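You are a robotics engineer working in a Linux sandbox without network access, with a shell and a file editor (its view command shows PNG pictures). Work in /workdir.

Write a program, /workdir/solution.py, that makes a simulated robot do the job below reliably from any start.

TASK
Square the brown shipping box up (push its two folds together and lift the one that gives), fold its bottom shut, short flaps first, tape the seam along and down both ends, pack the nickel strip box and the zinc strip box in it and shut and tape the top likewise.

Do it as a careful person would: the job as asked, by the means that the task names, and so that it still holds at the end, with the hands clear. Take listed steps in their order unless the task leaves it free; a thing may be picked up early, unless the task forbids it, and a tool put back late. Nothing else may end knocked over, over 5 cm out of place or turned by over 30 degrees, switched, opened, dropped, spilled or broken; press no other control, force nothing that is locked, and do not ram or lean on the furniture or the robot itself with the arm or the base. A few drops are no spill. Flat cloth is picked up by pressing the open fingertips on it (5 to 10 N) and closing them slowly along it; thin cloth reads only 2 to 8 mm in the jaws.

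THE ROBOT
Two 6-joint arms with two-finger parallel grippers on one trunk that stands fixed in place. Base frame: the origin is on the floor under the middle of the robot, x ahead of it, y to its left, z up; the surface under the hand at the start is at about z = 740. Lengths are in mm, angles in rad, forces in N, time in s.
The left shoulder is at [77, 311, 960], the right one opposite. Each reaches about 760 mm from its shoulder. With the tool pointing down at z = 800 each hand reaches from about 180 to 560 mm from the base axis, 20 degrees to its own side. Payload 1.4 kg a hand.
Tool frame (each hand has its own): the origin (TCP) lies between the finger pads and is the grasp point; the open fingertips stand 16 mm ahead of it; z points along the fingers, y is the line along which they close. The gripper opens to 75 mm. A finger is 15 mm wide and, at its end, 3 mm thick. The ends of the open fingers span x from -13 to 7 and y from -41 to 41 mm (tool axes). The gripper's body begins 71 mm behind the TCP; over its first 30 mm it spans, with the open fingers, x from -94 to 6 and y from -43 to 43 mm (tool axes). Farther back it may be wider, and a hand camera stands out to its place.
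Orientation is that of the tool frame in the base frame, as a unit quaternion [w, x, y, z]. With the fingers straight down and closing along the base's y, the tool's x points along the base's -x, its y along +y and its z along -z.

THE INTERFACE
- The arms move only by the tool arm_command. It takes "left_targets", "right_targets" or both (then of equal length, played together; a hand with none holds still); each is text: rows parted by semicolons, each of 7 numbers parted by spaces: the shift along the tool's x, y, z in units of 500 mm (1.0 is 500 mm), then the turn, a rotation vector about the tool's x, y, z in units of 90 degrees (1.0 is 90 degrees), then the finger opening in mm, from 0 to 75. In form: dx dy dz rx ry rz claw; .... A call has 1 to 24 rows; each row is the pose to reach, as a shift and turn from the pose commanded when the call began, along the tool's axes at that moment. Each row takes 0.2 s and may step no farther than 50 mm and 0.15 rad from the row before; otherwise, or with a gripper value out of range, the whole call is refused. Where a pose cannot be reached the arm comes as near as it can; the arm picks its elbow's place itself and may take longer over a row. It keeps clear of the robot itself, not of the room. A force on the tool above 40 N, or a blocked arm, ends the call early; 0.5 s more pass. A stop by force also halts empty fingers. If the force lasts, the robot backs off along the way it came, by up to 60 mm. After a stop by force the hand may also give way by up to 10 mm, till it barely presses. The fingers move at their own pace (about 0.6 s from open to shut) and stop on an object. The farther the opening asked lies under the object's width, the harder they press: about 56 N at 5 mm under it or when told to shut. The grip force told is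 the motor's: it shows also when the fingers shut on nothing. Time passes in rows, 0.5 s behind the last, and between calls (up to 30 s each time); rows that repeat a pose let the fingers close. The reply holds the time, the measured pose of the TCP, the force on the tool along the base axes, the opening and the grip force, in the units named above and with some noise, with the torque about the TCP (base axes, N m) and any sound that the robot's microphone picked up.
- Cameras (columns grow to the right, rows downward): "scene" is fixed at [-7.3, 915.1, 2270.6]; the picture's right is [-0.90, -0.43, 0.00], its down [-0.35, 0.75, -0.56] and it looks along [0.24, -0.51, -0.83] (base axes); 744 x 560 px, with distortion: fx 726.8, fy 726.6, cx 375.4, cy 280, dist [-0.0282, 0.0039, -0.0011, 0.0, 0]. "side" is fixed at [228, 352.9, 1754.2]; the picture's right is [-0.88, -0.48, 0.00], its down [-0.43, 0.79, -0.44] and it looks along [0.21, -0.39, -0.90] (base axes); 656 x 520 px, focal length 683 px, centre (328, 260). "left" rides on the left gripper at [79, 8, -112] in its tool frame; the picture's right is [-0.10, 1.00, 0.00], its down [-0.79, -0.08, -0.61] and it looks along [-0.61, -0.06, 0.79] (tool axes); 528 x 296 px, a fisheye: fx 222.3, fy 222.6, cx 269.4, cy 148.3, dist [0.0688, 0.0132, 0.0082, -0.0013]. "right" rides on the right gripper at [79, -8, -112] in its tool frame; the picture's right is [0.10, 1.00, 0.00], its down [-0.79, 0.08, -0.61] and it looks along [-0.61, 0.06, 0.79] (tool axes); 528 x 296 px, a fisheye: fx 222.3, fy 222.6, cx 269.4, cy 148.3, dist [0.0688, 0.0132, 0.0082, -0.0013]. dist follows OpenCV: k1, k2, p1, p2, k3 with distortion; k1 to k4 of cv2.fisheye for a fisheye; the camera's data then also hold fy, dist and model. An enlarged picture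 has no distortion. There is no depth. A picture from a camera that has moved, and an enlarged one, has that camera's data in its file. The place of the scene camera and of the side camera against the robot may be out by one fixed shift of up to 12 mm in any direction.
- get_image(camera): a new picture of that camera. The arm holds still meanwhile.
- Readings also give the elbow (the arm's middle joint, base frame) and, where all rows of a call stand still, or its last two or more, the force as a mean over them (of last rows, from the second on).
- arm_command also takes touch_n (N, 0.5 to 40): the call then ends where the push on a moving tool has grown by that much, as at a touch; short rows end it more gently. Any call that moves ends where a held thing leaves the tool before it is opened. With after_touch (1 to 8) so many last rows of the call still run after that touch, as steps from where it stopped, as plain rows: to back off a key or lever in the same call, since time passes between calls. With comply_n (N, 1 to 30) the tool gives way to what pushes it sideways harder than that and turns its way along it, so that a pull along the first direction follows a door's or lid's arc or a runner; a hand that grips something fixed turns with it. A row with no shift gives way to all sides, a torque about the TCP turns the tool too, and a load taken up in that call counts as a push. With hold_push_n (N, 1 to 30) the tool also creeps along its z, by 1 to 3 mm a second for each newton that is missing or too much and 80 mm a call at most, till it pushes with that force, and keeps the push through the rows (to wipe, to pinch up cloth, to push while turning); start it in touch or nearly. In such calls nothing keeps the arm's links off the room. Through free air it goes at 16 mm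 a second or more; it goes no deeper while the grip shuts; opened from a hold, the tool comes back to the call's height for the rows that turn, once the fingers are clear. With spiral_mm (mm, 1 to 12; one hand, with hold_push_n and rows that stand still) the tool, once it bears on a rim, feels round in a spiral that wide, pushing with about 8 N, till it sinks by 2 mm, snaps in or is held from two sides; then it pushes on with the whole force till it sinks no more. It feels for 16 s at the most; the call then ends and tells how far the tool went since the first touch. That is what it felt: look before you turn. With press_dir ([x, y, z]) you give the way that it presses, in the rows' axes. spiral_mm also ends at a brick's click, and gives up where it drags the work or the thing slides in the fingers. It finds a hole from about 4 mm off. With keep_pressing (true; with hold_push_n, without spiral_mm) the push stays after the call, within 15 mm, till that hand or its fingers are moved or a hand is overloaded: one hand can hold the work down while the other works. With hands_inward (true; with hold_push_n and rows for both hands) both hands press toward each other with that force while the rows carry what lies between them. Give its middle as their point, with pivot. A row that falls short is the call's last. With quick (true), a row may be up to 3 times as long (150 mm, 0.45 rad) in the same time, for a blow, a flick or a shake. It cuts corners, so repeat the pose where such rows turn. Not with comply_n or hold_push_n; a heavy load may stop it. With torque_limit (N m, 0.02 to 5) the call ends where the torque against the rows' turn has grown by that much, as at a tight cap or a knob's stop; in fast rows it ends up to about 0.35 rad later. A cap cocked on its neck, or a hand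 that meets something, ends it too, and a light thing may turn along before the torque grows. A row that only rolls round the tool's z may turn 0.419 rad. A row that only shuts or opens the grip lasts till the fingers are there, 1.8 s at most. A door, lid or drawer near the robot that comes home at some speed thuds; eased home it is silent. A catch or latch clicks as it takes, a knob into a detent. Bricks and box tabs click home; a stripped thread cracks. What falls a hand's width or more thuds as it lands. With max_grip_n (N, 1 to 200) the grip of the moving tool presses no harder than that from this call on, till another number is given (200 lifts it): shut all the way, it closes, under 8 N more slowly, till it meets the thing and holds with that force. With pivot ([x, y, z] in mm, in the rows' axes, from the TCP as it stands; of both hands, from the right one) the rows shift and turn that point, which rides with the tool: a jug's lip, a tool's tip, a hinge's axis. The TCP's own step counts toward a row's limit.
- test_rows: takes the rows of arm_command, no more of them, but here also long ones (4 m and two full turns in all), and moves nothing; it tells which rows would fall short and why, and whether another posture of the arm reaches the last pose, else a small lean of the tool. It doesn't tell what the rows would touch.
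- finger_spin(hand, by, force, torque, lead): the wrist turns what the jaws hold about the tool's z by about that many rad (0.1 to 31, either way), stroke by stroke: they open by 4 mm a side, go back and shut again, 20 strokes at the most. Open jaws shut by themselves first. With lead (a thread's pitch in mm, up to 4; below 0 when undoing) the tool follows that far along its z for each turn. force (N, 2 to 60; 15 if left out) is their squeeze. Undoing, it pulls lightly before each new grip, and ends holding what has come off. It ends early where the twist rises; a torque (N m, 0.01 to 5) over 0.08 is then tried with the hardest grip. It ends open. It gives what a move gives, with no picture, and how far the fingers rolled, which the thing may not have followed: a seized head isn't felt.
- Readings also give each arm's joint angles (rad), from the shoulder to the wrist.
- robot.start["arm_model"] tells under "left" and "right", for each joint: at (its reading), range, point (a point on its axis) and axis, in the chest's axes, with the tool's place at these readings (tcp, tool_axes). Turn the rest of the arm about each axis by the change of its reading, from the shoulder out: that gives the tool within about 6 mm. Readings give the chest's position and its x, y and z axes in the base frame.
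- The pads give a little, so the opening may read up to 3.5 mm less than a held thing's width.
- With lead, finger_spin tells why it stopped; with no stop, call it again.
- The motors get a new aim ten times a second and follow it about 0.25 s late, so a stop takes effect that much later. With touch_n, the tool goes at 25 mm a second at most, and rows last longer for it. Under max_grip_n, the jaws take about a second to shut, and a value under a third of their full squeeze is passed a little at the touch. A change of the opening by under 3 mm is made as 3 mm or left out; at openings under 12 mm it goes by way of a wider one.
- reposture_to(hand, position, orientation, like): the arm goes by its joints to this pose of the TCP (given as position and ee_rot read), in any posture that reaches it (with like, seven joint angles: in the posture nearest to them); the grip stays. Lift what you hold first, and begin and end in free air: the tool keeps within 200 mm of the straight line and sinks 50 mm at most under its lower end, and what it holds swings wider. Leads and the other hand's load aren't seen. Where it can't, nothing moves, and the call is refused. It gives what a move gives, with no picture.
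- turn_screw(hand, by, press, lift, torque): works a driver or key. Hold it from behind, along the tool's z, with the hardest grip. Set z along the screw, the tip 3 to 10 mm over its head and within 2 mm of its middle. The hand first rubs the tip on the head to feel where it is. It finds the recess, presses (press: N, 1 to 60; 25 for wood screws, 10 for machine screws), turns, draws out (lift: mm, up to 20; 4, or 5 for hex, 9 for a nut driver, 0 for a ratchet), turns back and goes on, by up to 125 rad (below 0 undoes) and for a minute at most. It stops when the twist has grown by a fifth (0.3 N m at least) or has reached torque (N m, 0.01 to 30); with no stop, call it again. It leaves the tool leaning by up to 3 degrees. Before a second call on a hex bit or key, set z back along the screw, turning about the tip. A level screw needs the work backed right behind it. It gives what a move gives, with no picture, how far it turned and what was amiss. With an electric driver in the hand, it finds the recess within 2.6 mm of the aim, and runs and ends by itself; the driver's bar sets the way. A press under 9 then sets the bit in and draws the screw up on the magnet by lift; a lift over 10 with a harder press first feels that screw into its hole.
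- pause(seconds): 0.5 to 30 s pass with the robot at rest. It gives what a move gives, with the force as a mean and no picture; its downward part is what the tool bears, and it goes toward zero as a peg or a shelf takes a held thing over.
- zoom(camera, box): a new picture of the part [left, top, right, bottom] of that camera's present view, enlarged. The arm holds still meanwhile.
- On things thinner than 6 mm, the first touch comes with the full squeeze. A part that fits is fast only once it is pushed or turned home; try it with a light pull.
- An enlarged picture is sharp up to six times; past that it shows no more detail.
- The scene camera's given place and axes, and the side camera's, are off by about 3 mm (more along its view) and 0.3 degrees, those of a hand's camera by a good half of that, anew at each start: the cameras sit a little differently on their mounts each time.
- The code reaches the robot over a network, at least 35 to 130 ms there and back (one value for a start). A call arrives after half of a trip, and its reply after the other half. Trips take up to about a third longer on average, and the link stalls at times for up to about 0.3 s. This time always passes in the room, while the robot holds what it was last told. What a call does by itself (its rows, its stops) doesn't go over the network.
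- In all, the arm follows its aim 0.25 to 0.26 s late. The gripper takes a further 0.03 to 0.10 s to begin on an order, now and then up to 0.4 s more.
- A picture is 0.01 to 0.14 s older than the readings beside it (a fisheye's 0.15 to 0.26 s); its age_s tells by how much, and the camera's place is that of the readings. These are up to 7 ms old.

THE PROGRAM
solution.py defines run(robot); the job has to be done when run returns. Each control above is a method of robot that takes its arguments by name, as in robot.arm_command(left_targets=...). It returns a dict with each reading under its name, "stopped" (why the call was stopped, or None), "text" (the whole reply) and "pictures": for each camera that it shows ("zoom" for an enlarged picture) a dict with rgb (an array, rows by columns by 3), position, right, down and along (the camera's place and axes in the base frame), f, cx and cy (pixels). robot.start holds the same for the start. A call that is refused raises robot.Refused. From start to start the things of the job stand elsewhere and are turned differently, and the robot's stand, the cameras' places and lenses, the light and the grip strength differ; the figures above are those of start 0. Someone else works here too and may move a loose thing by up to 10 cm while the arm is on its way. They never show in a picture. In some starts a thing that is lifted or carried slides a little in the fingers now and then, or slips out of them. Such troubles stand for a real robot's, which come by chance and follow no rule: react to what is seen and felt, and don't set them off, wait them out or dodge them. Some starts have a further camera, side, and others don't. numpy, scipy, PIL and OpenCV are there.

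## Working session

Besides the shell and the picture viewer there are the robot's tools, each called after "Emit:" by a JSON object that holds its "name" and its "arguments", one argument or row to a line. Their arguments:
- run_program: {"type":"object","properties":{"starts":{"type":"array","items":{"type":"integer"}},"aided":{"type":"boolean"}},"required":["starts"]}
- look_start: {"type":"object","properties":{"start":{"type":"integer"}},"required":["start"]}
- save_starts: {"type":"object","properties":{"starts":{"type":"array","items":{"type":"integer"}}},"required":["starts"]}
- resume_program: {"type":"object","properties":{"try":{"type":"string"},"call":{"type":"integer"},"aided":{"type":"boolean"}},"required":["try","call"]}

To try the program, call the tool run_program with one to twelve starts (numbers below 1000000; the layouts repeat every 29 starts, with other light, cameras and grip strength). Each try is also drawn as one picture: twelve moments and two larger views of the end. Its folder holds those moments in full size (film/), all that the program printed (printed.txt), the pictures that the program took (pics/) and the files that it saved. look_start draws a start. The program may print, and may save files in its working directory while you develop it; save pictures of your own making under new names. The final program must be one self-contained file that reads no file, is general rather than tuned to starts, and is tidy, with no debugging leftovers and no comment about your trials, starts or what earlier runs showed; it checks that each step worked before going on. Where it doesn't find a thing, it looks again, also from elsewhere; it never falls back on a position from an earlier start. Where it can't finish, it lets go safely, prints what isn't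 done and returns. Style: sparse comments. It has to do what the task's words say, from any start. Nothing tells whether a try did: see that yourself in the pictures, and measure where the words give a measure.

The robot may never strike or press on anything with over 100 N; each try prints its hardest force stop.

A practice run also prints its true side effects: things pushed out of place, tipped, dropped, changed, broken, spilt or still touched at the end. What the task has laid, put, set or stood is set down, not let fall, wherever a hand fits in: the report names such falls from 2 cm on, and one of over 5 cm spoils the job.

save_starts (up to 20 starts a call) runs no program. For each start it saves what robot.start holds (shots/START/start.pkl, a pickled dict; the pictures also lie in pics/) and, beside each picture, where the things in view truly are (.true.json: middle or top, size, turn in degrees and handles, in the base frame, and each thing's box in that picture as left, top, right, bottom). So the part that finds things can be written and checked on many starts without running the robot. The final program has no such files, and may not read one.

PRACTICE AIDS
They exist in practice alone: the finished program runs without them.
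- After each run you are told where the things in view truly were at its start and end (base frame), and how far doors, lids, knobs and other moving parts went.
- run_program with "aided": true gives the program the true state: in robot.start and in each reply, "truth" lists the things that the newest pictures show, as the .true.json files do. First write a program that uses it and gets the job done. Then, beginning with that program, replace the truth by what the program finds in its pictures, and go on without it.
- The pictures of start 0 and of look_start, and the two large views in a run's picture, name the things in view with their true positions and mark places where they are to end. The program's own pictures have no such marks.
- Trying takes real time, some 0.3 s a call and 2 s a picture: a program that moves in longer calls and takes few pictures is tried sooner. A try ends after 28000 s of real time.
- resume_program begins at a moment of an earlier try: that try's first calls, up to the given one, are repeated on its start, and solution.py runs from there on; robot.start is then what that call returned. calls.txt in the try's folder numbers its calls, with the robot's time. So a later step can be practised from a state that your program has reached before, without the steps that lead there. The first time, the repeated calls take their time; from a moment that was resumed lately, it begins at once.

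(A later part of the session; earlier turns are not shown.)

```bash
cd /workdir && sed -n 290,540p src/h_job.py; cat dev/dbg.py
```

```text
        self.meet({arm: framed(x, on_long(arm.side, 95, -35), height) for arm in self.both})
        go([(68, -25), (64, -10)], step=15)
        go([(62, 0), (62, 15, 5), (62, 22, 7)], step=6, hold=3)
        self.log("long", tips())
        if np.ptp(tips()) > 104:  # the long flaps have met the short ones, which give way slowly
            go([(60, 20, 12)], step=6, hold=3)
            for i in range(60):
                if np.ptp(tips()) < 90:
                    break
                self.wait(4)
            self.log("waited", i * 4, tips())
        go([(60, 35, 7), (58, 45, 7), (55, 60, 6), (52, 75, 6), (50, 90, 7)], step=6)
        self.wait(30)
        self.log("shut", *[to_local(x, arm.point(), height) for arm in self.both])
        if max(arm.point()[2] for arm in self.both) > height + 15:
            raise Trouble("the long flaps do not go down")
        x = np.r_[from_local(x, tips().mean() * Y)[:2], x[2]]
        self.move({left: framed(x, [on_long(1, 54, 70), on_long(1, 54, 45), holding(-70, 10, 62), holding(-70, -9, 52)], height)}, step=15)
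        self.move({left: framed(x, [holding(-70, -9, 30), holding(-70, -9, 10, 4), holding(-70, -9, 0, 9)], height)}, step=8, hold=2)
        self.move({left: left.goal.but(force=-HOLD * Z), right: [right.goal.but(force=0 * Z), framed(x, on_long(-1, 70, 45), height)]}, step=15)
        self.places["box"], self.obstacles["box"], self.box_shape = x, shut_box(x, end), partial(shut_box, end=end)
        self.log("held", to_local(x, left.point(), height))

    def grasp_gun(self, x, lean, lift):
        arm, grip = self.right, on_handle(lean)
        goal = framed(x, grip)
        self.travel(arm, goal.but(-75 * goal.R[:, 2]), hold=2)
        fit = self.fit_loose("gun", [self.look(arm), self.look("scene")], x)
        if not fit.good or norm(fit.x[:2] - x[:2]) > 12:
            raise Trouble("the gun has been moved")
        self.move({arm: framed(fit.x, grip)}, step=15, hold=2)
        self.log("at gun", arm.lag())
        self.grip(arm, 0)
        self.check_grip(arm, *GUN_GAP)
        self.gun_home = fit.x if self.gun_home is None else self.gun_home
        self.grasp, self.handle, self.slide, self.seated, self.places["gun"] = grip, grip, np.zeros(6), None, fit.x
        self.watch_grip()
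        self.log("seated", self.seen)
        arm.mass, arm.mass_at, arm.held = GUN_MASS, grip.R.T @ (ROLLER + (-110, 55, 0) - grip.p), in_hand(GUN, grip)
        del self.obstacles["gun"]
        self.move({arm: arm.goal.but(lift * Z)}, step=15, hold=2)
        self.check_grip(arm, *GUN_GAP)

    def shift_gun(self, x, place):
        self.grasp_gun(x, best_of(range(-6, 31, 3), lambda lean: [self.gun_margins(p, lean) for p in (x, place)]), 20)
        self.lay_gun(place)

    def take_gun(self, lean):
        """Takes the gun by its handle, after laying it farther out if the hand has no room to lean."""
        def margins(place):
            return [self.gun_margins(place, lean), self.room(on_table(GUN, place), ("gun", "shelf")) + 10,
                    self.support(place, (60, 50)) + 20, 55 - norm(place - x) / 8]

        x = self.find_loose("gun")
        if self.gun_margins(x, lean).min() < 28:
            self.shift_gun(x, best_of([x + (dx, dy, 0) for dx in range(-100, 181, 20) for dy in (-40, 0, 40)], margins))
            x = self.find_loose("gun")
        self.grasp_gun(x, lean, 120)

    def lay_gun(self, x):
        arm, goal = self.right, framed(x, self.handle)
        if arm.goal.tcp[2] > TABLE + 100:
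            self.travel(arm, goal.but(110 * Z, gap=0))
        self.set_down(arm, goal, *GUN_GAP)
        self.note("gun", x)
        self.move({arm: arm.goal.but(-70 * goal.R[:, 2], force=0 * Z)}, step=15)

    def return_gun(self):
        for _ in range(3):
            x = self.find_loose("gun")
            if norm(x[:2] - self.gun_home[:2]) < 25 and abs(wrap(x[2] - self.gun_home[2])) < 12:
                return
            self.shift_gun(x, self.gun_home)
        raise Trouble("the gun is not back in its place")

    def watch_grip(self):
        """Sees from the hand's camera how far the gun has slid since it was taken."""
        def fit(start, *reaches):
            return Fit(lambda x: carried(GUN_NEAR, slid(self.grasp, x), *arm.pose()), np.zeros(6), (4, 2, 4, 0.5, 3, 1.2), [view],
                       "gun", reaches=(*reaches, 4, 3, 2), spacing=2, start=start)

        arm = self.right
        self.check_grip(arm, *GUN_GAP)
        view = self.look(arm, [arm])
        view.play, view.mount = 0 * view.play, view.eye.mount
        fits = [fit(self.slide)]
        if fits[0].score < 0.8:
            fits += [fit(self.slide + (0, 0, z, 0, turn, 0), 12, 8, 6) for z, turn in ((0, 0), (-6, 4), (6, -4), (6, 4), (-6, -4))]
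        best = max(fits, key=lambda f: f.score + 0.08 * (f is fits[0]))
        self.seen = best.score, best.x
        if best.score > 0.78 and best.matched > 50:
            self.slide, self.seated = best.x, best.x if self.seated is None else self.seated
            now = slid(self.grasp, self.slide - self.seated)
            if norm(self.grasp.R @ (roller_in(now) - roller_in(self.handle)) / (10, 10, 5.5)) > 1:
                self.handle = now

    def watch_box(self):
        """Sees from the fixed camera whether the box has been dragged."""
        view = self.look("scene")
        view.play = 0 * view.play
        fit = Fit(self.box_shape, self.places["box"], (5, 5, 1.2), [view], "card", reaches=(8, 6, 4, 3, 3))
        if fit.score > 0.45 and fit.matched > 30:
            self.places["box"] = fit.x

    def tape(self, end, depth):
        """Rolls the gun up the far wall, along the seam and down the near wall; tells whether the tape is in one piece."""
        left, right = self.both
        height, last = RIM[end], CORNER + depth
        offset, side = np.zeros(3), 0

        def roller():
            return to_local(self.places["box"], right.point(roller_in(self.handle)), height) - offset

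        def at(way, out=0, press=0, **options):
            return taping(self.handle, way, out, **options).but(force=press * track(way)[1])

        def on_box(goal):
            turned = [goal.but(offset + side * Y, R=goal.R @ Ry(-angle)) for angle in np.arange(0, 6, 0.25)]
            return max(framed(self.places["box"], turned, height), key=lambda goal: min(right.solve(goal)[1], 8))

        def go(*goals, **options):
            goals = [on_box(goal) for goal in goals]
            self.move({right: goals, left: [left.goal.but(force=-goal.force * (0.6, 0.6, 0) - HOLD * Z) for goal in goals]}, **options)

        def land(way, slope=None):
            nonlocal side
            self.watch_grip()
            self.watch_box()
            aimed = way
            for out, press in ((9, 0), (7, 0), (0, 2), (0, 4.5), (0, PRESS)):
                go(at(aimed, out, press, slope=None if press else slope), step=10, hold=1)
                self.log("  ", roller())
                aimed += 0.6 * np.clip(way - way_of(roller()), -10, 10)
                side -= 0.7 * roller()[1] * (press == 0)
            self.log("land", way, roller(), side, self.probe(height), self.sounds[-8:])

        def roll(stop):
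            nonlocal offset, side
            on, normal, tangent = track(stop)
            pull, steer = 0.8, 0
            for i in range(100):
                if i % 6 == 5 or abs(roller()[1]) > 8:
                    self.watch_grip()
                    self.watch_box()
                offset = offset + 0.6 * normal * ((roller() - on) @ normal)
                p = roller()
                way = stop + (p - on) @ tangent
                if abs(offset @ normal) > 16 or abs(p[1]) > 20:
                    raise Trouble("the roller has left the seam")
                if way >= stop or pull > 3 and way > CORNER + 22:
                    return go(at(way, 2), hold=0)
                side, steer = np.clip(side - 0.2 * p[1], -10, 10), 0.7 * steer + 0.3 * np.clip(0.7 * p[1], -4, 4)
                here, ahead = (at(w, steer=steer).but(force=PRESS * normal + pull * tangent) for w in (way, way + 4))
                right.goal = on_box(here)
                right.q = right.solve(right.goal)[0]
                go(ahead, hold=0)
                moved = (roller() - p) @ tangent
                pull = np.clip(pull + np.clip((4 - moved) * (0.1 if moved < 4 else 0.2), -2, 0.4), -0.5, 5)
                self.trace(i, way, p[1], self.sounds.count("rip"), pull, height, True)
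            raise Trouble("the roller does not move on")

        self.travel(right, on_box(at(-CORNER, 25).but(40 * Z)), hold=2)
        self.watch_box()
        go(at(-CORNER, 15), at(-last, 11), step=12, hold=2)
        land(-last)
        self.sounds = ""
        roll(-CORNER - 16)
        go(*(at(way, 13) for way in (-CORNER, -112, -99, -88)), step=10, hold=2)
        land(-88)
        if to_local(self.places["box"], left.goal.p)[1] < 25:
            aside = [holding(-70, -9, 0), holding(-70, 0, 25), holding(-50, 50, 25), holding(0, 50, 15), holding(0, 50, 0, HOLD)]
            self.move({left: framed(self.places["box"], aside, height)}, step=15)
        roll(82)
        slope = max(range(40, 53, 2), key=lambda slope: min(6, right.fold(right.solve(on_box(at(CORNER + 10, 9, slope=slope)))[0])))
        self.log("slope", slope)
        go(*(at(way, 9, slope=slope) for way in (90, 99, 112, CORNER, CORNER + 15)), step=10, hold=2)
        land(CORNER + 15, slope)
        roll(last)
        whole = "snap" not in self.sounds
        self.sounds = ""
        for slope in range(40, 70, 4):
            if "snap" not in self.sounds:
                go(at(last, 0, 4, slope=slope))
                self.log("cut", slope, roller(), self.sounds[-10:])
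        go(at(last, 12, slope=52), at(CORNER, 15, slope=55), at(CORNER, 0, slope=55).but(70 * Z), step=12)
        self.log("whole", whole)
        self.move({left: [left.goal.but(force=0 * Z), left.goal.but(50 * Z, force=0 * Z)]})
        return whole

    def probe(self, *a):
        pass

    trace = probe

    def turn_over(self):
        """Lifts the box between two fingertips low on its walls, so that it swings over, and sets it down."""
        x = lengthwise(self.find_box(partial(shut_box, end="bottom"), [self.places["box"]], (15, 15, 6)))
        site, below = self.sites["landing"], 84
        start, half, bias = RIM["bottom"] + 2 - below, 73, np.zeros(3)

        def goals(place, z, out=0, squeeze=9):
            return {arm: framed(place, pinching(arm.side, -8, 0, half + out, squeeze), z).but(bias * arm.side) for arm in self.both}

        def span():
            return norm(self.left.point(self.left.goal.at) - self.right.point(self.right.goal.at))

        self.meet(goals(x, start + 110, 45, 0))
        self.move(goals(x, start, 25, 0), step=20)
        self.move(goals(x, start, 5, 0), step=10)
        self.move(goals(x, start, -5, 0), step=4)
        self.move(goals(x, start, -5), hold=2)
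        half = span() / 2
        x = np.r_[x[:2] + np.mean([arm.lag() @ Rz(x[2])[:, 1] for arm in self.both]) * Rz(x[2])[:2, 1], x[2]]
        self.log("pinch", half, x)
        radius, over = np.hypot(110, below), site - (52, 0, 0)
        way = [(*x, start), (*x, 935), (*over, 935), (*over, TABLE + radius * cos(20))]
        way += [(*(over + radius * (sin(a) - sin(20)) * X), TABLE - 2 + radius * cos(a)) for a in (35, 45, 52.6)]
        for a, b in zip(np.array(way), np.array(way[1:])):
            count = pieces(norm(b - a) / 16)
            for *place, z in np.linspace(a, b, count + 1)[1:]:
                self.move(goals(place, z), step=8, turn=0.07, hold=0)
                uneven, across = (self.left.lag() - self.right.lag()) / 2 + bias, Rz(place[2])[:, 1]
                bias = np.clip(bias - 0.6 * (uneven - across * (uneven @ across)), -25, 25)
                if span() < 2 * half - 15:
                    raise Trouble("the box has slipped from the fingers")
            self.log("swing", b, span() - 2 * half, bias)
        self.move(goals(place, z, 0, 0), step=5)
        self.move(goals(place, z, 25, 0), step=5)
        self.move(goals(place, z + 130, 50, 0))
        self.places["box"] = site

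    def pack(self, name, along):
        arm, x = self.left, self.find_standing("top")
        if not self.within_reach(name):
            self.stow(name, self.obstacles["box"])
        self.take_strip(name, along=OFF_CENTRE)
        place = np.r_[from_local(lengthwise(x), along * X)[:2], x[2]]
        goal = best_of([on_strip(place, turn, 0, OFF_CENTRE, TABLE + 2 * CARD).but(gap=0) for turn in (90, -90)],
                       lambda goal: self.margins(arm, [goal, goal.but(180 * Z)], ("table", *MOVABLE)))
        self.log("pack", self.margins(arm, [goal, goal.but(180 * Z)], ("table", *MOVABLE)), goal.R[:, 0])
        way = [self.eased(arm, goal.but(lift * Z)) for lift in range(175, 50, -20)]
        self.meet({arm: way[0]})
        self.check_grip(arm, *STRIP_GAP)
        self.firm_up(arm)
        self.move({arm: [g.but(force=arm.goal.force) for g in way]}, step=15)
        self.set_down(arm, goal, *STRIP_GAP, gap=60)
        self.move({arm: [g.but(gap=60) for g in way[::-1]]}, step=15)
import sys,os,pickle,glob,json,time
sys.path.insert(0,'/workdir/dev')
from prog import *
import prog
np.set_printoptions(precision=2,suppress=True,linewidth=170)
def ii(v): return '('+','.join('%.0f'%a for a in np.ravel(v))+')'
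def ff(v): return '('+','.join('%.1f'%a for a in np.ravel(v))+')'
def rgbof(v):
    g=1/np.maximum(np.exp(v.chroma).max(2),1)*v.light
    return np.clip(np.dstack([np.exp(v.chroma[...,1])*g,g,np.exp(v.chroma[...,0])*g])*1.25,0,255).astype(np.uint8)
def draw(v,blocks=None,colour='card',s=1,text=''):
    im=rgbof(v);im[~v.clear]=im[~v.clear]//2+np.uint8([50,0,0]);im=cv2.resize(im,None,fx=s,fy=s,interpolation=cv2.INTER_CUBIC)
    if blocks is not None:
        _,_,px,n=v.outline(blocks,9);o,sh=edge_offsets(v.depth(colour),px,n,3)
        for p,e,k in zip(px,o,sh): cv2.circle(im,tuple(np.int32(np.clip((p+.5)*s-.5,-1e4,1e4)*8)),8,(0,255,0) if abs(e)<2 else (0,0,255) if k else (255,255,0),-1,cv2.LINE_AA,3)
    cv2.putText(im,text,(4,14),0,.5,(0,255,255));return im
def sheet(ims,cols=3,path='/workdir/view/b.png',w=528,h=296):
    ims=[cv2.resize(i,(int(i.shape[1]*h/i.shape[0]),h),interpolation=cv2.INTER_AREA) for i in ims];ims=[np.pad(i[:,:w],((0,0),(0,max(0,w-i.shape[1])),(0,0))) for i in ims]
    ims+=[ims[0]*0]*(-len(ims)%cols);cv2.imwrite(path,np.vstack([np.hstack(ims[i:i+cols]) for i in range(0,len(ims),cols)]))
def things(s):
    T={}
    for f in glob.glob('/workdir/shots/%d/pics/*.true.json'%s): T.update({t['name'].replace('brown shipping ',''):t for t in json.load(open(f))['things']})
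    return T
DRY=bool(os.environ.get('DRY'))
def quiet():
    if not DRY: sys.stdout=open('log.txt','w',buffering=1)
def armstr(a):
    return '%s%s e%s g%.0f'%(a.name[0].upper(),ii(a.point(a.goal.at)),ii(a.lag()),a.gap)
def fmt(a):
    if isinstance(a,(float,np.floating)): return '%.2f'%a if abs(a)<3 else '%.1f'%a
    if isinstance(a,np.ndarray): return ff(a)
    if isinstance(a,(list,tuple)): return '['+' '.join(map(fmt,a))+']'
    return str(a)
Base=getattr(prog,'Job',Watcher)
class Dev(Base):
    n=0;verbose=False
    def __init__(s,robot):
        s.truth={};s.took(robot.start);super().__init__(robot)
    def took(s,r):
        for t in r.get('truth',[]): s.truth[t['name'].replace('brown shipping ','')]=t
    def call(s,control,**k):
        s.n+=1;r=super().call(control,**k);s.took(r)
        if r.get('heard') not in(None,'','rip') or r.get('stopped'): print(s.n,'**',r.get('heard') or '',r.get('stopped') or '')
        for k_,v in r.items():
            if 'reach' in k_: print(s.n,'**',repr(k_),str(v)[:120])
        return r
    def log(s,*a): print(s.n,*map(fmt,a))
    def move(s,paths,**k):
        for a,p in paths.items():
            for g in([p] if isinstance(p,Goal) else p):
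                sl=a.solve(g)[1]
                if sl<-1: print('  ! slack %.0f'%sl,a.name,ii(g.p),ii(deg(a.solve(g)[0])));break
        super().move(paths,**k)
        if s.verbose: print(s.n,*[armstr(a) for a in paths])
    def save(s,name):
        if DRY: return
        d={k:v for k,v in s.__dict__.items() if k!='robot'};pickle.dump(d,open('ck_%s.pkl'%name,'wb'));print('CHECKPOINT',name,s.n)
def restore(robot,run,name):
    j=Dev.__new__(Dev);j.__dict__=pickle.load(open(glob.glob('/workdir/runs/%s*/ck_%s.pkl'%(run,name))[0],'rb'));j.robot=robot
    if DRY: robot.attach(j)
    return j
def tbox(s):
    T=s.truth;g=lambda n:('%.0f'%T['box '+n]['now']) if 'box '+n in T and 'now' in T['box '+n] else '-'
    b=T.get('box',{})
    return 'T front%s yaw %s tilt %s shear %s B %s T %s'%(ii(b.get('centre',[])),b.get('yaw'),b.get('tilt'),g('left wall'),'/'.join(g(k+' bottom flap') for k in('left','right','front','back')),'/'.join(g(k+' top flap') for k in('left','right','front','back')))
def _fb(s,*a,**k):
    try: return Base.find_box(s,*a,**k)
    finally: print('    ',tbox(s))
def _fit(s,shape,x,spread,views):
    f=Base.fit_box(s,shape,x,spread,views)
    if not DRY: sheet([draw(v,f.blocks,text='%d %.2f'%(s.n,f.score)) for v in views],3,'fit_%04d_%d.jpg'%(s.n,f.good))
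    return f
Dev.find_box=_fb;Dev.fit_box=_fit
def stages(j,*steps):
    for name,f in steps:
        try: f()
        except Trouble as e: print('TROUBLE',name,e,tbox(j));j.save('fail');return False
        except Exception:
            import traceback;print('TROUBLE CRASH',traceback.format_exc()[-700:]);j.save('fail');return False
        j.save(name)
    return True
def trueroller(s):
    from scipy.optimize import least_squares
    g=s.truth['red tape gun'];C=vec(*g['centre']);H=vec(*g['handles'][0])-C;G0=s.right.pose()[1]@s.handle.R.T
    def res(w):
        G=rot(w)@G0;y=rad(g['yaw'])
        return np.r_[G@vec(-94,-17,0)-H,100*(G[2,2]-cos(g['tilt'])),100*(G[1,0]*np.cos(y)-G[0,0]*np.sin(y)),2*w]
    w=least_squares(res,np.zeros(3)).x;G=rot(w)@G0
    return C+G@vec(141.5,-50.5,0),G,deg(G0.T@w)
def trueclosed(s):
    t=s.truth['box'];u=Rz(t['yaw'])@X;v=np.cross(Z,u);c=vec(*t['centre'])
    k=np.sign(v@(vec(*s.truth['box back wall']['centre'])-c));c=c+72*k*v;return vec(c[0],c[1],wrap(t['yaw'],180))
def _probe(s,height):
    P,G,w=trueroller(s);b=trueclosed(s);x=s.places['box']
    return 'true%s turn%s box%s seen%s'%(ii(to_local(b,P,height)),ff(w),ii(b-x),fmt(s.seen))
Dev.probe=_probe

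def plan(j):
    j.survey();j.plan_sites();print({k:ii(v) for k,v in j.sites.items()})
def STEPS(j):
    def seal(e): return [('short '+e,lambda:j.fold_short(e)),('long '+e,lambda:j.fold_long(e)),('gun '+e,lambda:j.attempt(j.take_gun,j.sites[e][3],arms=[j.right])),('tape '+e,lambda:j.tape(e,j.sites[e][4])),('lay '+e,lambda:j.lay_gun(j.places['gun']))]
    return [('survey',lambda:plan(j)),('flat',lambda:j.attempt(j.place_flat)),('square',j.square_up),('stand',j.stand_up),*seal('bottom'),('over',j.turn_over),('nickel',lambda:j.attempt(j.pack,'nickel',33)),('zinc',lambda:j.attempt(j.pack,'zinc',-33)),*seal('top'),('home',j.return_gun),('park',j.park)]
def go(robot,run=None,after=None,until=None):
    quiet();j=restore(robot,run,after) if run else Dev(robot);S=STEPS(j);N=[n for n,_ in S]
    stages(j,*S[N.index(after)+1 if run else 0:N.index(until)+1 if until else None]);return j
def _probe(s,height):
    P,G,w=trueroller(s);b=trueclosed(s);x=s.places['box'];t=to_local(b,P,height);r=to_local(x,s.right.point(roller_in(s.handle)),height);r0=to_local(x,s.right.point(roller_in(s.grasp)),height)
    return 'true%s err%s raw%s box%s seen %.1f %s'%(ii(t),ii(r-t),ii(r0-t),ii(b-x),s.seen[0],ff(s.seen[1][[0,2,4,5]]))
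Dev.probe=_probe
def _trace(s,i,way,y,sunk,pull,height):
    s.tr=(s.tr if i%6 else [])+['%.0f/%.0f/%.0f:%.1f'%(way,y,sunk,pull)]
    if i%6==5: print(s.n,*s.tr,s.probe(height))
Dev.trace=_trace
def _mlog(s,v):
    m=v.eye.mount;d=np.r_[v.mount[0]-m[0],deg(rotvec(m[1].T@v.mount[1]))]
    if norm(d)>.3: print('   mount',ff(d))
Dev.mlog=_mlog
def _trace(s,i,way,y,sunk,pull,height):
    s.tr=(s.tr if i%6 else [])+['%.0f/%.0f:%.1f'%(way,y,pull)]
    if i%6==5: print(s.n,*s.tr,'o%.0f'%sunk,s.probe(height))
Dev.trace=_trace
_restore=restore
def restore(robot,run,name):
    j=_restore(robot,run,name)
    if not hasattr(j,'slide'): j.slide=np.zeros(6)
    if j.right.mass: j.right.mass=GUN_MASS
    return j
def _trace(s,i,way,y,sunk,pull,height):
    if getattr(s,'fine',None) and s.fine[0]<abs(way)<s.fine[1]:
        s.call('get_image',camera='right');s.call('get_image',camera='scene');g=s.right.goal
        print(s.n,'w%.0f pull %.1f'%(way,pull),'F',ff(Rz(-s.places['box'][2])@g.force),'goal',ii(to_local(s.places['box'],g.p,height)),s.probe(height)[:34],tbox(s).split('B ')[1][:12],ff(s.right.lead),s.sounds[-6:]);s.tr=[]
        return
    s.tr=(s.tr if i%6 else [])+['%.0f/%.0f:%.1f'%(way,y,pull)]
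    if i%6==5: print(s.n,*s.tr,'o%.0f'%sunk,s.probe(height))
Dev.trace=_trace
Dev.fine=(72,135)
def _trace(s,i,way,y,press,pull,height,rip):
    s.tr=(s.tr if i%6 else [])+['%.0f/%.0f%s'%(way,y,'' if rip else '?')]
    if i%6==5: print(s.n,*s.tr,'P%.1f/%.1f'%(press,pull),s.probe(height))
Dev.trace=_trace
```

```bash
cd /workdir && cat src/d_things.py src/e_look.py
```

```text
# ---------------------------------------------------------------- the things

LONG, SHORT, CARD, FLAP = 200.0, 140.0, 3.5, 70.4
HINGE = (46.0, 42.0)  # of the long and short flaps, from the middle of the walls
FLAP_WIDTH = (195.0, 132.0)


def carton(shear=90, upper=(0, 0, 0, 0), lower=(0, 0, 0, 0)):
    """Walls and flaps about the middle of the box, x along the long walls; sides in the order -y, +x, +y, -x."""
    edges = [LONG * X, SHORT * vec(cos(shear), sin(shear), 0)]
    blocks = []
    for i in range(4):
        sign, kind = 1 if i < 2 else -1, i % 2
        along = unit(edges[kind]) * sign
        out = cross(along, Z)
        middle = edges[1 - kind] * (sign if kind else -sign) / 2 + out * CARD / 2
        blocks.append([middle, edges[kind] / 2 + along, out * CARD / 2, Z * HINGE[kind]])
        for end, angle in ((1, upper[i]), (-1, lower[i])):
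            tip = Z * end * cos(angle) - out * sin(angle)
            blocks.append([middle + Z * end * HINGE[kind] + tip * FLAP / 2, along * FLAP_WIDTH[kind] / 2,
                           cross(along, tip) * CARD / 2, tip * FLAP / 2])
    return np.array(blocks)


def lying(shear=2.3):
    """The box on a long wall, its bottom towards -x; the origin is under the middle of that wall."""
    blocks = carton(shear)
    blocks[:, 0] += vec(cos(shear), sin(shear), 0) * SHORT / 2 + Y * CARD
    return blocks @ np.c_[-Y, Z, -X].T


def on_table(blocks, x):
    return placed(blocks, Rz(x[2]), vec(x[0], x[1], TABLE))


RISE = {"bottom": HINGE[0] + FLAP, "top": HINGE[0] + 1}
RIM = {end: TABLE + rise + HINGE[0] for end, rise in RISE.items()}


def lying_box(x):
    """x: place, turn and shear."""
    return on_table(lying(*x[3:]), x)


def standing_box(x, end):
    """The box with that end up. x: place, turn of the long walls, shear and the four upper flaps' angles."""
    x = np.r_[x, (90, 0, 0, 0, 0)[len(x) - 3:]]
    return on_table(placed(carton(x[3], x[4:], [90 * (end == "top")] * 4), np.eye(3), Z * RISE[end]), x)


def shut_box(x, end):
    return standing_box(np.r_[x, [90] * 5], end)


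def disc(centre, radius, half, count=6):
    return [block(centre, (radius * cos(90 / count), radius * sin(90 / count), half), Rz(180 * i / count)) for i in range(count)]


STRIP = np.array([block((0, 0, 18), (50, 26, 18))])
# The gun as it lies, x towards its head: its red handle and hub, its handle and roll from close by, and all of it.
HANDLE = block((-88, -16.5, 29), (64, 10, 15))
GUN_RED = np.array([HANDLE, *disc((36, 9.5, 54.5), 36, 1)])
GUN_NEAR = np.array([block((-89, -16.5, 29), vec(64, 10.5, 15) - 3.5 * np.roll(cut, i)) for cut in ((0, 1, 1), (1, 0.3, 0.3))
                     for i in range(3)] + disc((37, 9, 29), 54, 24, 12))
GUN = np.array([HANDLE, *disc((37, 9, 29), 54, 29)[::2], block((105, -42, 29), (50, 21, 29))])
ROLLER = vec(141.5, -50.5, 29)
# The leaflet's sloping face and what is behind it, from the middle of its foot.
LEAFLET = np.array([block(Ry(20) @ vec(40, 0, 141), (40, 212, 141), Ry(20))])


# ---------------------------------------------------------------- looking about

CAMERA = vec(79, 0, -112)
# Camera places and picture headings that between them show each joint's offset.
SURVEY = {"right": [((220, -300, 1080), 90), ((380, -100, 1080), 90), ((150, -200, 1160), 90),
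                    ((150, -200, 1080), 270), ((300, -200, 1080), 270), ((380, -200, 1080), 300)],
          "left": [((300, 200, 1020), 60), ((380, 100, 1080), 60), ((220, 0, 1080), 60),
                   ((220, -100, 1080), 210), ((300, -100, 1080), 240), ((300, 100, 1080), 240)]}
LOOSE = {"gun": (GUN_RED, GUN, "red", 360), "nickel": (STRIP, STRIP, "nickel", 180), "zinc": (STRIP, STRIP, "zinc", 180)}


def viewpoint(place, target, up=180, gap=None):
    """The goal that puts the hand's camera at a place, with the target clear of the fingers."""
    return Goal(place, aim(vec(*target) - place, vec(cos(up), sin(up), 0)) @ Ry(24), gap, at=CAMERA)


class Watcher(Arms):
    def __init__(self, robot):
        super().__init__(robot)
        self.eyes = {arm: Eye(arm.name, arm) for arm in self.both}
        self.eyes["scene"] = Eye("scene")
        self.places = {}
        self.obstacles["leaflet"] = [block((820, 0, 880), (270, 900, 140))]
        self.obstacles["box"] = [block((400, 0, TABLE), (900, 900, 80))]

    def look(self, who, hiding=None):
        eye = self.eyes[who]
        return View(eye, self.call("get_image", camera=eye.name)["pictures"][eye.name], hiding or self.both)

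    def look_from(self, arm, goal):
        self.travel(arm, goal, hold=2)
        return self.look(arm)

    def calibrate(self):
        """Learns the arms' and cameras' errors from many views of the flat carton; returns the views."""
        self.park()
        views = [self.look(who) for who in self.eyes]
        x = search(lying(), views, "card", range(-90, 90, 6))
        target = lying_box(x)[:, 0].mean(0)
        views = []
        for arm in self.both:
            goals = [viewpoint(place, target, up) for place, up in SURVEY[arm.name]]
            views += [self.look_from(arm, goal) for goal in goals if arm.solve(goal)[1] > 0]
            views.append(self.look_from(arm, viewpoint((240, 330 * arm.side - 120, 1120), (430, 310 * arm.side - 140, TABLE))))
            self.park(arm)
        views.append(self.look("scene"))
        fit = Fit(lying_box, x, (30, 30, 8), views, "card", calibrate=True)
        self.log("calibration", fit.x, fit.score, fit.play.max())
        if fit.score < 0.7 or fit.play.max() > 4.5 or any(good < 0.35 * shown for good, shown in fit.counts if shown > 80):
            raise Trouble("the views of the flat box do not agree")
        inside = corners(fit.blocks * vec(1, 0.8, 0.8, 0.8)[:, None])
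        for eye, error in fit.errors.items():
            eye.error, samples = error, []
            for view in (view for view in views if view.eye is eye):
                view.settle(error)
                pixels = view.project(inside)[None]
                samples.append(sample(view.chroma, pixels)[sample(view.depth("card"), pixels) > 0])
            if sum(map(len, samples)) > 20:
                eye.cast = np.median(np.vstack(samples), axis=0) - CARD_CHROMA
        for arm in self.both:
            arm.resync()
        self.places["box"] = facing(fit.x, views)
        return views

    def survey(self):
        views = self.calibrate()
        self.bounds, self.leaflet = find_table(views, self.places["box"])
        self.obstacles["leaflet"] = on_table(LEAFLET, self.leaflet)
        self.obstacles["box"] = lying_box(self.places["box"])
        for name in LOOSE:
            self.note(name, self.fit_loose(name, views).x)

    def note(self, name, x):
        self.places[name] = x
        self.obstacles[name] = on_table(LOOSE[name][1], x)

    def gaze(self, arm, target, offsets):
        """A view of the target from the best of some offsets; their y is towards the arm's side."""
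        goals = [viewpoint(target + vec(x, y * arm.side, z), target, 180 - turn * arm.side)
                 for x, y, z in offsets for turn in (0, 30, 60, -30)]
        return self.look_from(arm, best_of(goals, lambda goal: np.minimum(self.margins(arm, [goal]), 35)))

    def fit_loose(self, name, views, x=None):
        shape, _, colour, period = LOOSE[name]
        if x is None:
            x = search(shape, views, colour, range(0, period, 6), (450, self.bounds[:, 1].mean()), 450)
        fit = Fit(lambda x: on_table(shape, x), x, (10, 10, 8), views, colour, reaches=(12, 8, 6, 4, 3, 3), spacing=5)
        fit.good = fit.score > 0.55 and fit.matched > 25
        self.log(name, fit.x, fit.score, fit.matched)
        return fit

    def find_loose(self, name):
        """Looks at the gun or a strip box from above; if it isn't there, looks for it from farther off."""
        arm = self.right if name == "gun" else self.left
        for height in (260, 380, 330):
            x = self.places[name]
            offsets = [(dx, dy, height) for dx in (-70, -140, 0, -210) for dy in (0, 80)]
            views = [self.gaze(arm, vec(x[0], x[1], TABLE + 25), offsets), self.look("scene")]
            fit = self.fit_loose(name, views, x)
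            if not fit.good:
                fit = self.fit_loose(name, views)
            self.note(name, fit.x)
            if fit.good and norm(fit.x[:2] - x[:2]) < 60:
                return fit.x
        raise Trouble("the %s was not found" % name)

    def fit_box(self, shape, x, spread, views):
        fit = Fit(shape, x, spread, views, "card")
        fit.good = fit.score > 0.65 and fit.matched > 60
        self.log("box", fit.x, fit.score, fit.matched, fit.play)
        return fit

    def find_box(self, shape, guesses, spread):
        """Looks at the box from both sides; if it isn't as expected, searches and looks again from higher up."""
        def best(views, guesses):
            return max((self.fit_box(shape, x, spread, views) for x in guesses), key=lambda fit: fit.good + fit.score)

        def searched(views, x):
            blocks = placed(shape(np.r_[0, 0, 0, x[3:]]), np.eye(3), -TABLE * Z)
            return np.r_[search(blocks, views, "card", x[2] + np.arange(-72, 73, 6), x[:2], 200), x[3:]]

        self.obstacles["box"] = shape(guesses[0])
        for height in (1120, 1170):
            target = corners(shape(guesses[0])).mean(0)
            offsets = [(dx, dy, height - target[2]) for dx in (-130, -190, -70) for dy in (190, 250)]
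            views = [self.gaze(arm, target, offsets) for arm in self.both]
            self.park()
            views.append(self.look("scene"))
            fit = best(views, guesses)
            if not fit.good:
                guesses = [searched(views, x) for x in guesses]
                fit = best(views, guesses)
            if fit.good:
                self.places["box"], self.obstacles["box"], self.box_shape = fit.x, fit.blocks, shape
                return fit.x
        raise Trouble("the box was not found as it should be")

    def confirm_box(self, *arms):
        """A last look before touching the box, to see that it is still where it was."""
        x = self.places["box"]
        fit = Fit(lambda y: self.box_shape(np.r_[y, x[3:]]), x[:3], (4, 4, 2), [self.look(who) for who in (*arms, "scene")],
                  "card", reaches=(10, 6, 4, 3))
        self.log("confirm", fit.x - x[:3], fit.score, fit.counts)
        if fit.score < 0.45 or norm(fit.x[:2] - x[:2]) > 9:
            raise Trouble("the box has been moved")

    def log(self, *a):
        pass


def facing(x, views):
    """The flat carton's place or its half turn, whichever has a dark slot between the upper flaps."""
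    def slot(x):
        points = np.array([(along * k, across - 40, 9) for across in range(-12, 13, 2) for along in range(60, 110, 5) for k in (-1, 1)])
        points = points @ Rz(x[2]).T + (*x[:2], TABLE)
        total = 0
        for view in views:
            light = sample(np.where(view.clear, np.log(view.light), np.nan), view.project(points)[None]).reshape(13, -1)
            total += np.nansum(np.minimum(light[0], light[-1]) - light[4:9].min(0))
        return total

    x = max(x, vec(*(x[:2] - 140 * Rz(x[2])[:2, 1]), x[2] + 180), key=slot)
    return vec(*x[:2], wrap(x[2]))
```

```bash
cd /workdir && cat src/c_see.py; ls runs | tail -5; ls runs/088_start3; cat runs/088_start3/log.txt | tail -40
```

```text
# ---------------------------------------------------------------- seeing

# Each colour as a depth in u = log(R/G), v = log(B/G): positive inside.
COLOURS = {
    "card": lambda u, v: np.minimum(u - v - 0.35, 0.45 - u - v),
    "red": lambda u, v: np.minimum(u - 0.55, u + v - 0.4),
    "gun": lambda u, v: u - v - 0.9,
    "nickel": lambda u, v: np.minimum(v - u - 0.42, -0.17 - u),
    "zinc": lambda u, v: np.minimum(-0.55 - u - v, -0.25 - u),
    "table": lambda u, v: np.minimum(np.minimum(-0.1 - u - v, 0.5 + u + v), 0.3 - np.abs(u - v)),
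}
CARD_CHROMA = vec(0.27, -0.33)
# Spreads of the six joint offsets, the base shift, and the camera's shift and turn on its mount.
HAND_ERROR = np.r_[rad([0.5, 0.7, 0.7, 2.5, 2.5, 2.5]), [0.8] * 3, [1.7] * 3, rad([0.17] * 3)]
HAND_PLAY = np.r_[rad([0.08, 0.12, 0.12, 0.3, 0.35, 0.3]), [0.5] * 3, [0.1] * 3, rad([0.03] * 3)]
FIXED_ERROR = np.r_[[0] * 9, [8] * 3, rad([0.3] * 3)]
FIXED_PLAY = FIXED_ERROR / 4
BLEED = 0.4  # px by which a colour may reach beyond its edge


class Eye:
    def __init__(self, name, arm=None):
        self.name, self.arm, self.mount_error, self.cast, self.mount = name, arm, np.zeros(6), np.zeros(2), None
        self.play = HAND_PLAY if arm else FIXED_PLAY
        self.spread = np.diag(HAND_ERROR if arm else FIXED_ERROR)
        if arm:  # the readings are true near the middle of an arm's reach
            p, _, axes, points = arm.chain.links(arm.chain.solve(vec(300, 300 * arm.side, 800), DOWN)[0])
            self.spread[6:9, :6] = -np.cross(axes, p - points).T * HAND_ERROR[:6]

    @property
    def error(self):
        return np.r_[self.arm.error if self.arm else np.zeros(9), self.mount_error]

    @error.setter
    def error(self, values):
        self.mount_error = values[9:]
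        if self.arm:
            self.arm.error = values[:9]


class View:
    def __init__(self, eye, picture, arms):
        self.eye, self.play, self.lens = eye, eye.play, {k: v for k, v in picture.items() if k != "rgb"}
        self.p, self.R = vec(*picture["position"]), aim(vec(*picture["along"]), vec(*picture["right"]))
        if eye.arm:
            self.joints = eye.arm.joints
            p, R = eye.arm.chain.pose(self.joints)
            self.mount = R.T @ (self.p - p), R.T @ self.R
            eye.mount = eye.mount or self.mount
        else:
            self.mount = self.p, self.R
        self.settle(eye.error)
        rgb = cv2.GaussianBlur(picture["rgb"].astype(np.float32), (0, 0), 0.8) + 4
        self.chroma, self.light = np.log(rgb[..., ::2] / rgb[..., 1:2]), rgb.max(2)
        hidden = np.zeros(rgb.shape[:2], np.uint8)
        for arm in arms:
            for i, part in enumerate(arm.parts(arm.joints + arm.error[:6], arm.gap)):
                part = part[(part - self.p) @ self.R[:, 2] > 0.1 * norm(part - self.p, axis=1)]
                if len(part) > 2 and (arm is not eye.arm or i < 3):
                    cv2.fillConvexPoly(hidden, cv2.convexHull(np.int32(self.project(part))), 1)
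        self.clear = (cv2.dilate(hidden, np.ones((7, 7))) == 0) & (cv2.erode(self.light, np.ones((3, 3))) > 14)

    def settle(self, error):
        """Sets the camera's pose for these errors; returns how it shifts and turns with each."""
        p, R, J = np.zeros(3), np.eye(3), np.zeros((6, 15))
        if self.eye.arm:
            p, R, axes, points = self.eye.arm.chain.links(self.joints + error[:6])
            J[:3, :6], J[3:, :6] = np.cross(axes, p + R @ self.mount[0] - points).T, axes.T
        J[:3, 6:9], J[:3, 9:12], J[3:, 12:] = np.eye(3), R, R
        self.p, self.R = p + error[6:9] + R @ (self.mount[0] + error[9:12]), R @ rot(error[12:]) @ self.mount[1]
        return J

    def project(self, points):
        lens, local = self.lens, (points - self.p) @ self.R
        if lens.get("model") == "fisheye":
            r = norm(local[:, :2], axis=1) + 1e-9
            a = np.minimum(np.arctan2(r, local[:, 2]), 1.5)
            flat = local[:, :2] * (a * np.polyval([*lens["dist"][::-1], 1], a * a) / r)[:, None]
        else:
            k1, k2, p1, p2, k3 = lens.get("dist", np.zeros(5))
            x, y = np.clip(local[:, :2] / np.maximum(local[:, 2:], 1), -1.5, 1.5).T
            r = x * x + y * y
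            gain = np.polyval([k3, k2, k1, 1], r) + 2 * p1 * y + 2 * p2 * x
            flat = np.c_[x * gain + p2 * r, y * gain + p1 * r]
        return flat * (lens["f"], lens.get("fy", lens["f"])) + (lens["cx"], lens["cy"])

    def depth(self, colour):
        """How far inside a colour each pixel is; NaN where the robot is in the way."""
        u, v = np.moveaxis(self.chroma - self.eye.cast, 2, 0)
        return np.where(self.clear, COLOURS[colour](u, v), np.nan).astype(np.float32)

    def outline(self, blocks, spacing):
        """Points on the silhouette of the blocks: block index, place in it, pixel and outward normal."""
        index, place, along = [], [], []
        for i, j in product(range(len(blocks)), range(3)):
            n = int(2 * norm(blocks[i, j + 1]) / spacing + 0.5)
            for a, b, t in product((-1, 1), (-1, 1), (np.arange(n) + 0.5) / max(n, 1) * 2 - 1):
                index.append(i)
                place.append((1, *np.roll((t, a, b), j)))
                along.append(unit(blocks[i, j + 1]))
        index, place = np.array(index), np.array(place)
        points = np.einsum("nk,nkd->nd", place, blocks[index])
        rays = points - self.p
        out = np.cross(rays, along)
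        out *= (0.3 * norm(rays, axis=1) / self.lens["f"] / (norm(out, axis=1) + 1e-9))[:, None]
        plus, minus = hits(self.p, rays + out, blocks), hits(self.p, rays - out, blocks)
        keep = plus != minus
        points, out = points[keep], (out * np.where(plus, -1, 1)[:, None])[keep]
        pixels = self.project(points)
        tangent = self.project(points + np.array(along)[keep]) - pixels
        normal = tangent[:, ::-1] * (1, -1) / (norm(tangent, axis=1)[:, None] + 1e-9)
        normal *= np.sign(((self.project(points + out) - pixels) * normal).sum(1))[:, None]
        return index[keep], place[keep], pixels, normal


def sample(image, pixels):
    if not pixels.size:
        return np.zeros(pixels.shape[:2])
    pixels = pixels.astype(np.float32)
    return cv2.remap(image, pixels[..., 0], pixels[..., 1], cv2.INTER_LINEAR, borderValue=np.nan)


def edge_offsets(depth, pixels, normals, reach):
    """Along each normal, how far off the colour ends; NaN where it doesn't, and whether it was in view."""
    t = np.arange(-reach - 2, reach + 3)
    d = sample(depth, pixels[:, None] + normals[:, None] * t[:, None])
    ends = (d[:, :-3] > 0) & (d[:, 1:-2] > 0) & (d[:, 2:-1] <= 0) & (d[:, 3:] <= 0)
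    offsets = np.where(ends, t[1:-2] + d[:, 1:-2] / np.maximum(d[:, 1:-2] - d[:, 2:-1], 1e-6), np.inf)
    offsets = offsets[np.arange(len(d)), np.abs(offsets).argmin(1)]
    return np.where(np.isinf(offsets), np.nan, offsets), np.isfinite(d[:, reach:reach + 5]).all(1)


class Fit:
    """Fits a shape's silhouette to the edges of its colour in some views, with the play of each camera.

    `x` are the shape's parameters, `spread` how well they are known, `score` the share of the outline that fits.
    With `calibrate`, the errors of the arms and cameras are found along with them."""

    def __init__(self, shape, x, spread, views, colour, calibrate=False, reaches=(24, 16, 10, 6, 4, 3, 3), spacing=9, start=None):
        x, spread, n = vec(*x), vec(*spread), len(x)
        eyes = list(dict.fromkeys(view.eye for view in views)) if calibrate else []
        size = n + 16 * len(views) + 15 * len(eyes)
        maps = np.zeros((len(views), 15, size))
        for i, view in enumerate(views):
            maps[i, :, n + 15 * i:n + 15 * i + 15] = np.diag(view.play)
            if calibrate:
                j = n + 16 * len(views) + 15 * eyes.index(view.eye)
                maps[i, :, j:j + 15] = view.eye.spread
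        depths, z = [view.depth(colour) for view in views], np.zeros(size)
        z[:n] = 0 if start is None else (start - x) / spread
        for reach in reaches:
            now = x + z[:n] * spread
            blocks = shape(now)
            changes = np.array([shape(now + 0.01 * d) - blocks for d in np.diag(spread)]) * 100
            H, g, self.counts = np.eye(size), -z, []
            for bleed, (view, depth, A) in enumerate(zip(views, depths, maps), n + 15 * len(views)):
                twist = view.settle(A @ z + (0 if calibrate else view.eye.error)) @ A
                index, place, pixels, normals = view.outline(blocks, spacing)
                offsets, shown = edge_offsets(depth, pixels + normals * BLEED * z[bleed], normals, reach)
                found = np.isfinite(offsets)
                self.counts.append(((np.abs(offsets[shown]) < 2).sum(), shown.sum()))
                index, place, pixels, normals, offsets = (a[found] for a in (index, place, pixels, normals, offsets))
                points = np.einsum("nk,nkd->nd", place, blocks[index])
                slope = np.stack([((view.project(points + d) - pixels) * normals).sum(1) for d in np.eye(3)], 1)
                J = -np.c_[slope, np.cross(points - view.p, slope)] @ twist
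                J[:, :n], J[:, bleed] = np.einsum("nk,pnkd,nd->np", place, changes[:, index], slope), BLEED
                weight = 1 / (1 + (offsets * 4 / reach) ** 2) / (0.8 + reach / 8) ** 2
                H, g = H + (J.T * weight) @ J, g + (J.T * weight) @ offsets
            z = z + np.linalg.solve(H, g)
        self.x, self.spread = x + z[:n] * spread, np.sqrt(np.diag(np.linalg.inv(H))[:n]) * spread
        self.blocks = shape(self.x)
        self.matched, shown = np.sum(self.counts, axis=0)
        self.score = self.matched / max(shown, 15)
        self.play = norm(z[n:n + 15 * len(views)].reshape(-1, 15), axis=1)
        self.errors = {eye: eye.spread @ e for eye, e in zip(eyes, z[size - 15 * len(eyes):].reshape(-1, 15))}
        for view in views:
            view.settle(view.eye.error)


CELL, MARGIN = 5, 60
GRID = np.stack(np.meshgrid(np.arange(0, 900, CELL), np.arange(-800, 600, CELL), indexing="ij"), 2)


def plan_view(views, colour, height):
    """How many of the views show a colour at each point of a level grid."""
    points = np.dstack([GRID, np.full(GRID.shape[:2], height)]).reshape(-1, 3)
    return sum(np.float32(sample(view.depth(colour), view.project(points).reshape(GRID.shape)) > 0) for view in views)


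def best_place(points, images, yaws, near, within):
    """The place and turn on the grid at which the points, each on its image, gather most."""
    far, best = 1e4 * (norm(GRID - vec(*near), axis=2) > within), (-np.inf, None)
    for yaw in yaws:
        total = -far
        for (i, j), image in zip(np.round((points @ Rz(yaw).T)[:, :2] / CELL).astype(int) + MARGIN, images):
            total = total + image[i:i + GRID.shape[0], j:j + GRID.shape[1]]
        if total.max() > best[0]:
            best = total.max(), vec(*GRID.reshape(-1, 2)[total.argmax()], yaw)
    return best[1]


def search(blocks, views, colour, yaws, near=(400, -100), within=480):
    """Where on the table most of a shape shows its colour."""
    pitch = norm(np.ptp(corners(blocks), axis=0)) / 14
    points = np.vstack([b[0] + np.array(list(product(*[np.linspace(-0.9, 0.9, 2 + int(2 * norm(h) / pitch))
                                                       for h in b[1:]]))) @ b[1:] for b in blocks])
    points = points[np.unique(np.round(points / pitch * 2), axis=0, return_index=True)[1]]
    heights = TABLE + np.round(points[:, 2] / 12) * 12
    votes = {z: np.pad(plan_view(views, colour, z) - plan_view(views, "table", z) / 2, MARGIN) for z in np.unique(heights)}
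    return best_place(points, [votes[z] for z in heights], yaws, near, within)


def find_table(views, seed):
    """The table's bounds, and the place of the leaflet that hides its far part."""
    green = np.uint8(plan_view(views, "table", TABLE) > 1)
    solid = cv2.morphologyEx(green, cv2.MORPH_OPEN, np.ones((5, 5)))
    count, labels = cv2.connectedComponents(cv2.dilate(solid, np.ones((9, 9))))
    solid *= np.isin(labels, labels[norm(GRID - seed[:2], axis=2) < 260]).astype(np.uint8)
    rows, columns = np.flatnonzero(solid.sum(1) > 16), np.flatnonzero(solid.sum(0) > 16)
    bounds = GRID[rows[[0, -1]], columns[[0, -1]]]
    rim = [(vec(0, y, 0), -X) for y in range(-200, 201, 10)] + [(vec(x, 210 * k, 0), Y * k) for x in range(10, 70, 10) for k in (-1, 1)]
    points = np.array([p + out * d for d in (6, 16, -6, -16) for p, out in rim])
    image = np.pad(np.float32(green), MARGIN)
    images = [image] * (2 * len(rim)) + [-2 * image] * (2 * len(rim))
    return bounds, best_place(points, images, range(-24, 25, 2), (620, bounds[:, 1].mean() + 80), 220)
084_start3
085_start3
086_start3
087_start3
088_start3
calls.txt
ck_fail.pkl
film
film.png
log.txt
pics
printed.txt
solution.py
620    (130.6,1.6,-32.0)
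621    (128.2,1.5,-36.2)
622    (113.4,-2.9,-45.1)
623    (112.0,-1.3,-44.2)
624    (110.2,-0.7,-44.5)
624 land -163.6 (110.2,-0.7,-44.5) -2.20 true(117,-2,-45) err(-6,2,0) raw(-6,2,0) box(-1,2,0) seen 1.0 (3.3,-2.4,0.2,0.3) snaprip
632 -167/-1 -162/-0 -162/0 -162/1 -162/1 -162/0 P0.0/2.4 true(115,-0,-39) err(-5,1,2) raw(-5,1,2) box(-2,2,0) seen 1.0 (2.0,-2.5,-0.2,0.1)
640 -160/1 -158/2 -155/4 -153/3 -150/4 -146/3 P1.0/2.9 true(115,3,-20) err(-4,1,1) raw(-4,1,1) box(-1,2,0) seen 1.0 (3.7,-3.0,0.5,0.1)
646    (89.0,-4.1,21.3)
647    (88.6,-1.2,21.1)
648    (88.6,-0.3,15.8)
649    (87.1,-0.1,13.3)
650    (86.1,-0.8,11.8)
650 land -88 (86.1,-0.8,11.8) -3.2 true(84,-1,13) err(-2,0,-1) raw(-2,0,-1) box(-1,2,0) seen 1.0 (3.8,-3.3,0.4,-0.1) ipriprip
659 -87/-2 -81/-0 -80/-1 -78/-1 -77/-2 -73/-1 P5.0/0.8 true(66,3,14) err(-4,-3,-2) raw(-4,-3,-2) box(-2,1,0) seen 1.0 (2.1,-3.4,-0.6,-0.6)
667 -67/0 -62/1 -60/1 -58/1 -55/1 -50/2 P6.0/1.2 true(47,4,13) err(-4,-2,-2) raw(-4,-2,-2) box(-2,1,0) seen 1.0 (4.1,-4.0,-0.2,-0.4)
675 -48/1 -47/1 -44/1 -38/0 -31/0 -24/-0 P7.0/0.1 true(20,1,14) err(-3,-2,-2) raw(-3,-2,-2) box(-2,1,0) seen 1.0 (4.9,-4.2,0.2,-0.5)
683 -21/-1 -21/-1 -19/-1 -17/-1 -13/-0 -8/-0 P8.0/0.8 true(1,2,13) err(-2,-2,-1) raw(-2,-2,-1) box(-3,1,0) seen 1.0 (4.4,-4.0,0.0,-0.7)
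691 -4/0 1/-0 3/-0 6/-0 10/-1 14/-0 P10.0/0.6 true(-20,2,14) err(-3,-2,-3) raw(-3,-2,-3) box(-2,1,1) seen 1.0 (4.7,-3.6,0.4,-0.5)
699 19/-0 24/0 28/-1 32/-1 35/-1 40/-1 P11.0/0.3 true(-45,2,13) err(-2,-4,-1) raw(-2,-4,-1) box(-2,0,0) seen 0.9 (4.5,-3.4,0.2,-0.4)
707 43/-1 47/-1 52/-0 54/-1 59/-0 63/-1 P13.0/0.1 true(-67,3,13) err(-4,-4,-2) raw(-4,-4,-2) box(-2,0,0) seen 1.0 (4.4,-3.8,0.4,-0.5)
715 slope 42
719    (-118.1,-2.9,-17.7)
720    (-120.7,0.9,-15.8)
721 ** 'right hand out of reach, approached as far as the arm can' row 1 (row 1: the arm would meet the robot's body; short by 7.0 mm and 0.07 rad)
721    (-115.8,1.1,-13.4)
722 ** 'right hand out of reach, approached as far as the arm can' row 1 (row 1: the arm would meet the robot's body; short by 7.0 mm and 0.105 rad)
722    (-112.4,-0.0,-12.0)
723 ** 'right hand out of reach, approached as far as the arm can' row 1 (row 1: the arm would meet the robot's body; short by 5.0 mm and 0.07 rad)
723    (-112.4,-0.0,-12.0)
723 land 140.7 (-112.4,-0.0,-12.0) 0.93 true(-121,-2,-9) err(4,2,-5) raw(-1,-4,-0) box(-3,1,0) seen 0.9 (8.0,-4.6,2.0,0.4) ipriprip
731 135/-0 134/1 135/3 135/4 133/3 135/2 P14.0/2.8 true(-130,-1,-10) err(2,3,-6) raw(-3,-3,-1) box(-2,1,0) seen 0.9 (7.2,-4.1,1.9,0.3)
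TROUBLE tape top the roller has left the seam T front(439,-106,787) yaw 1.0 tilt 90 shear 90 B 90/90/90/90 T 90/90/90/90
CHECKPOINT fail 735
```

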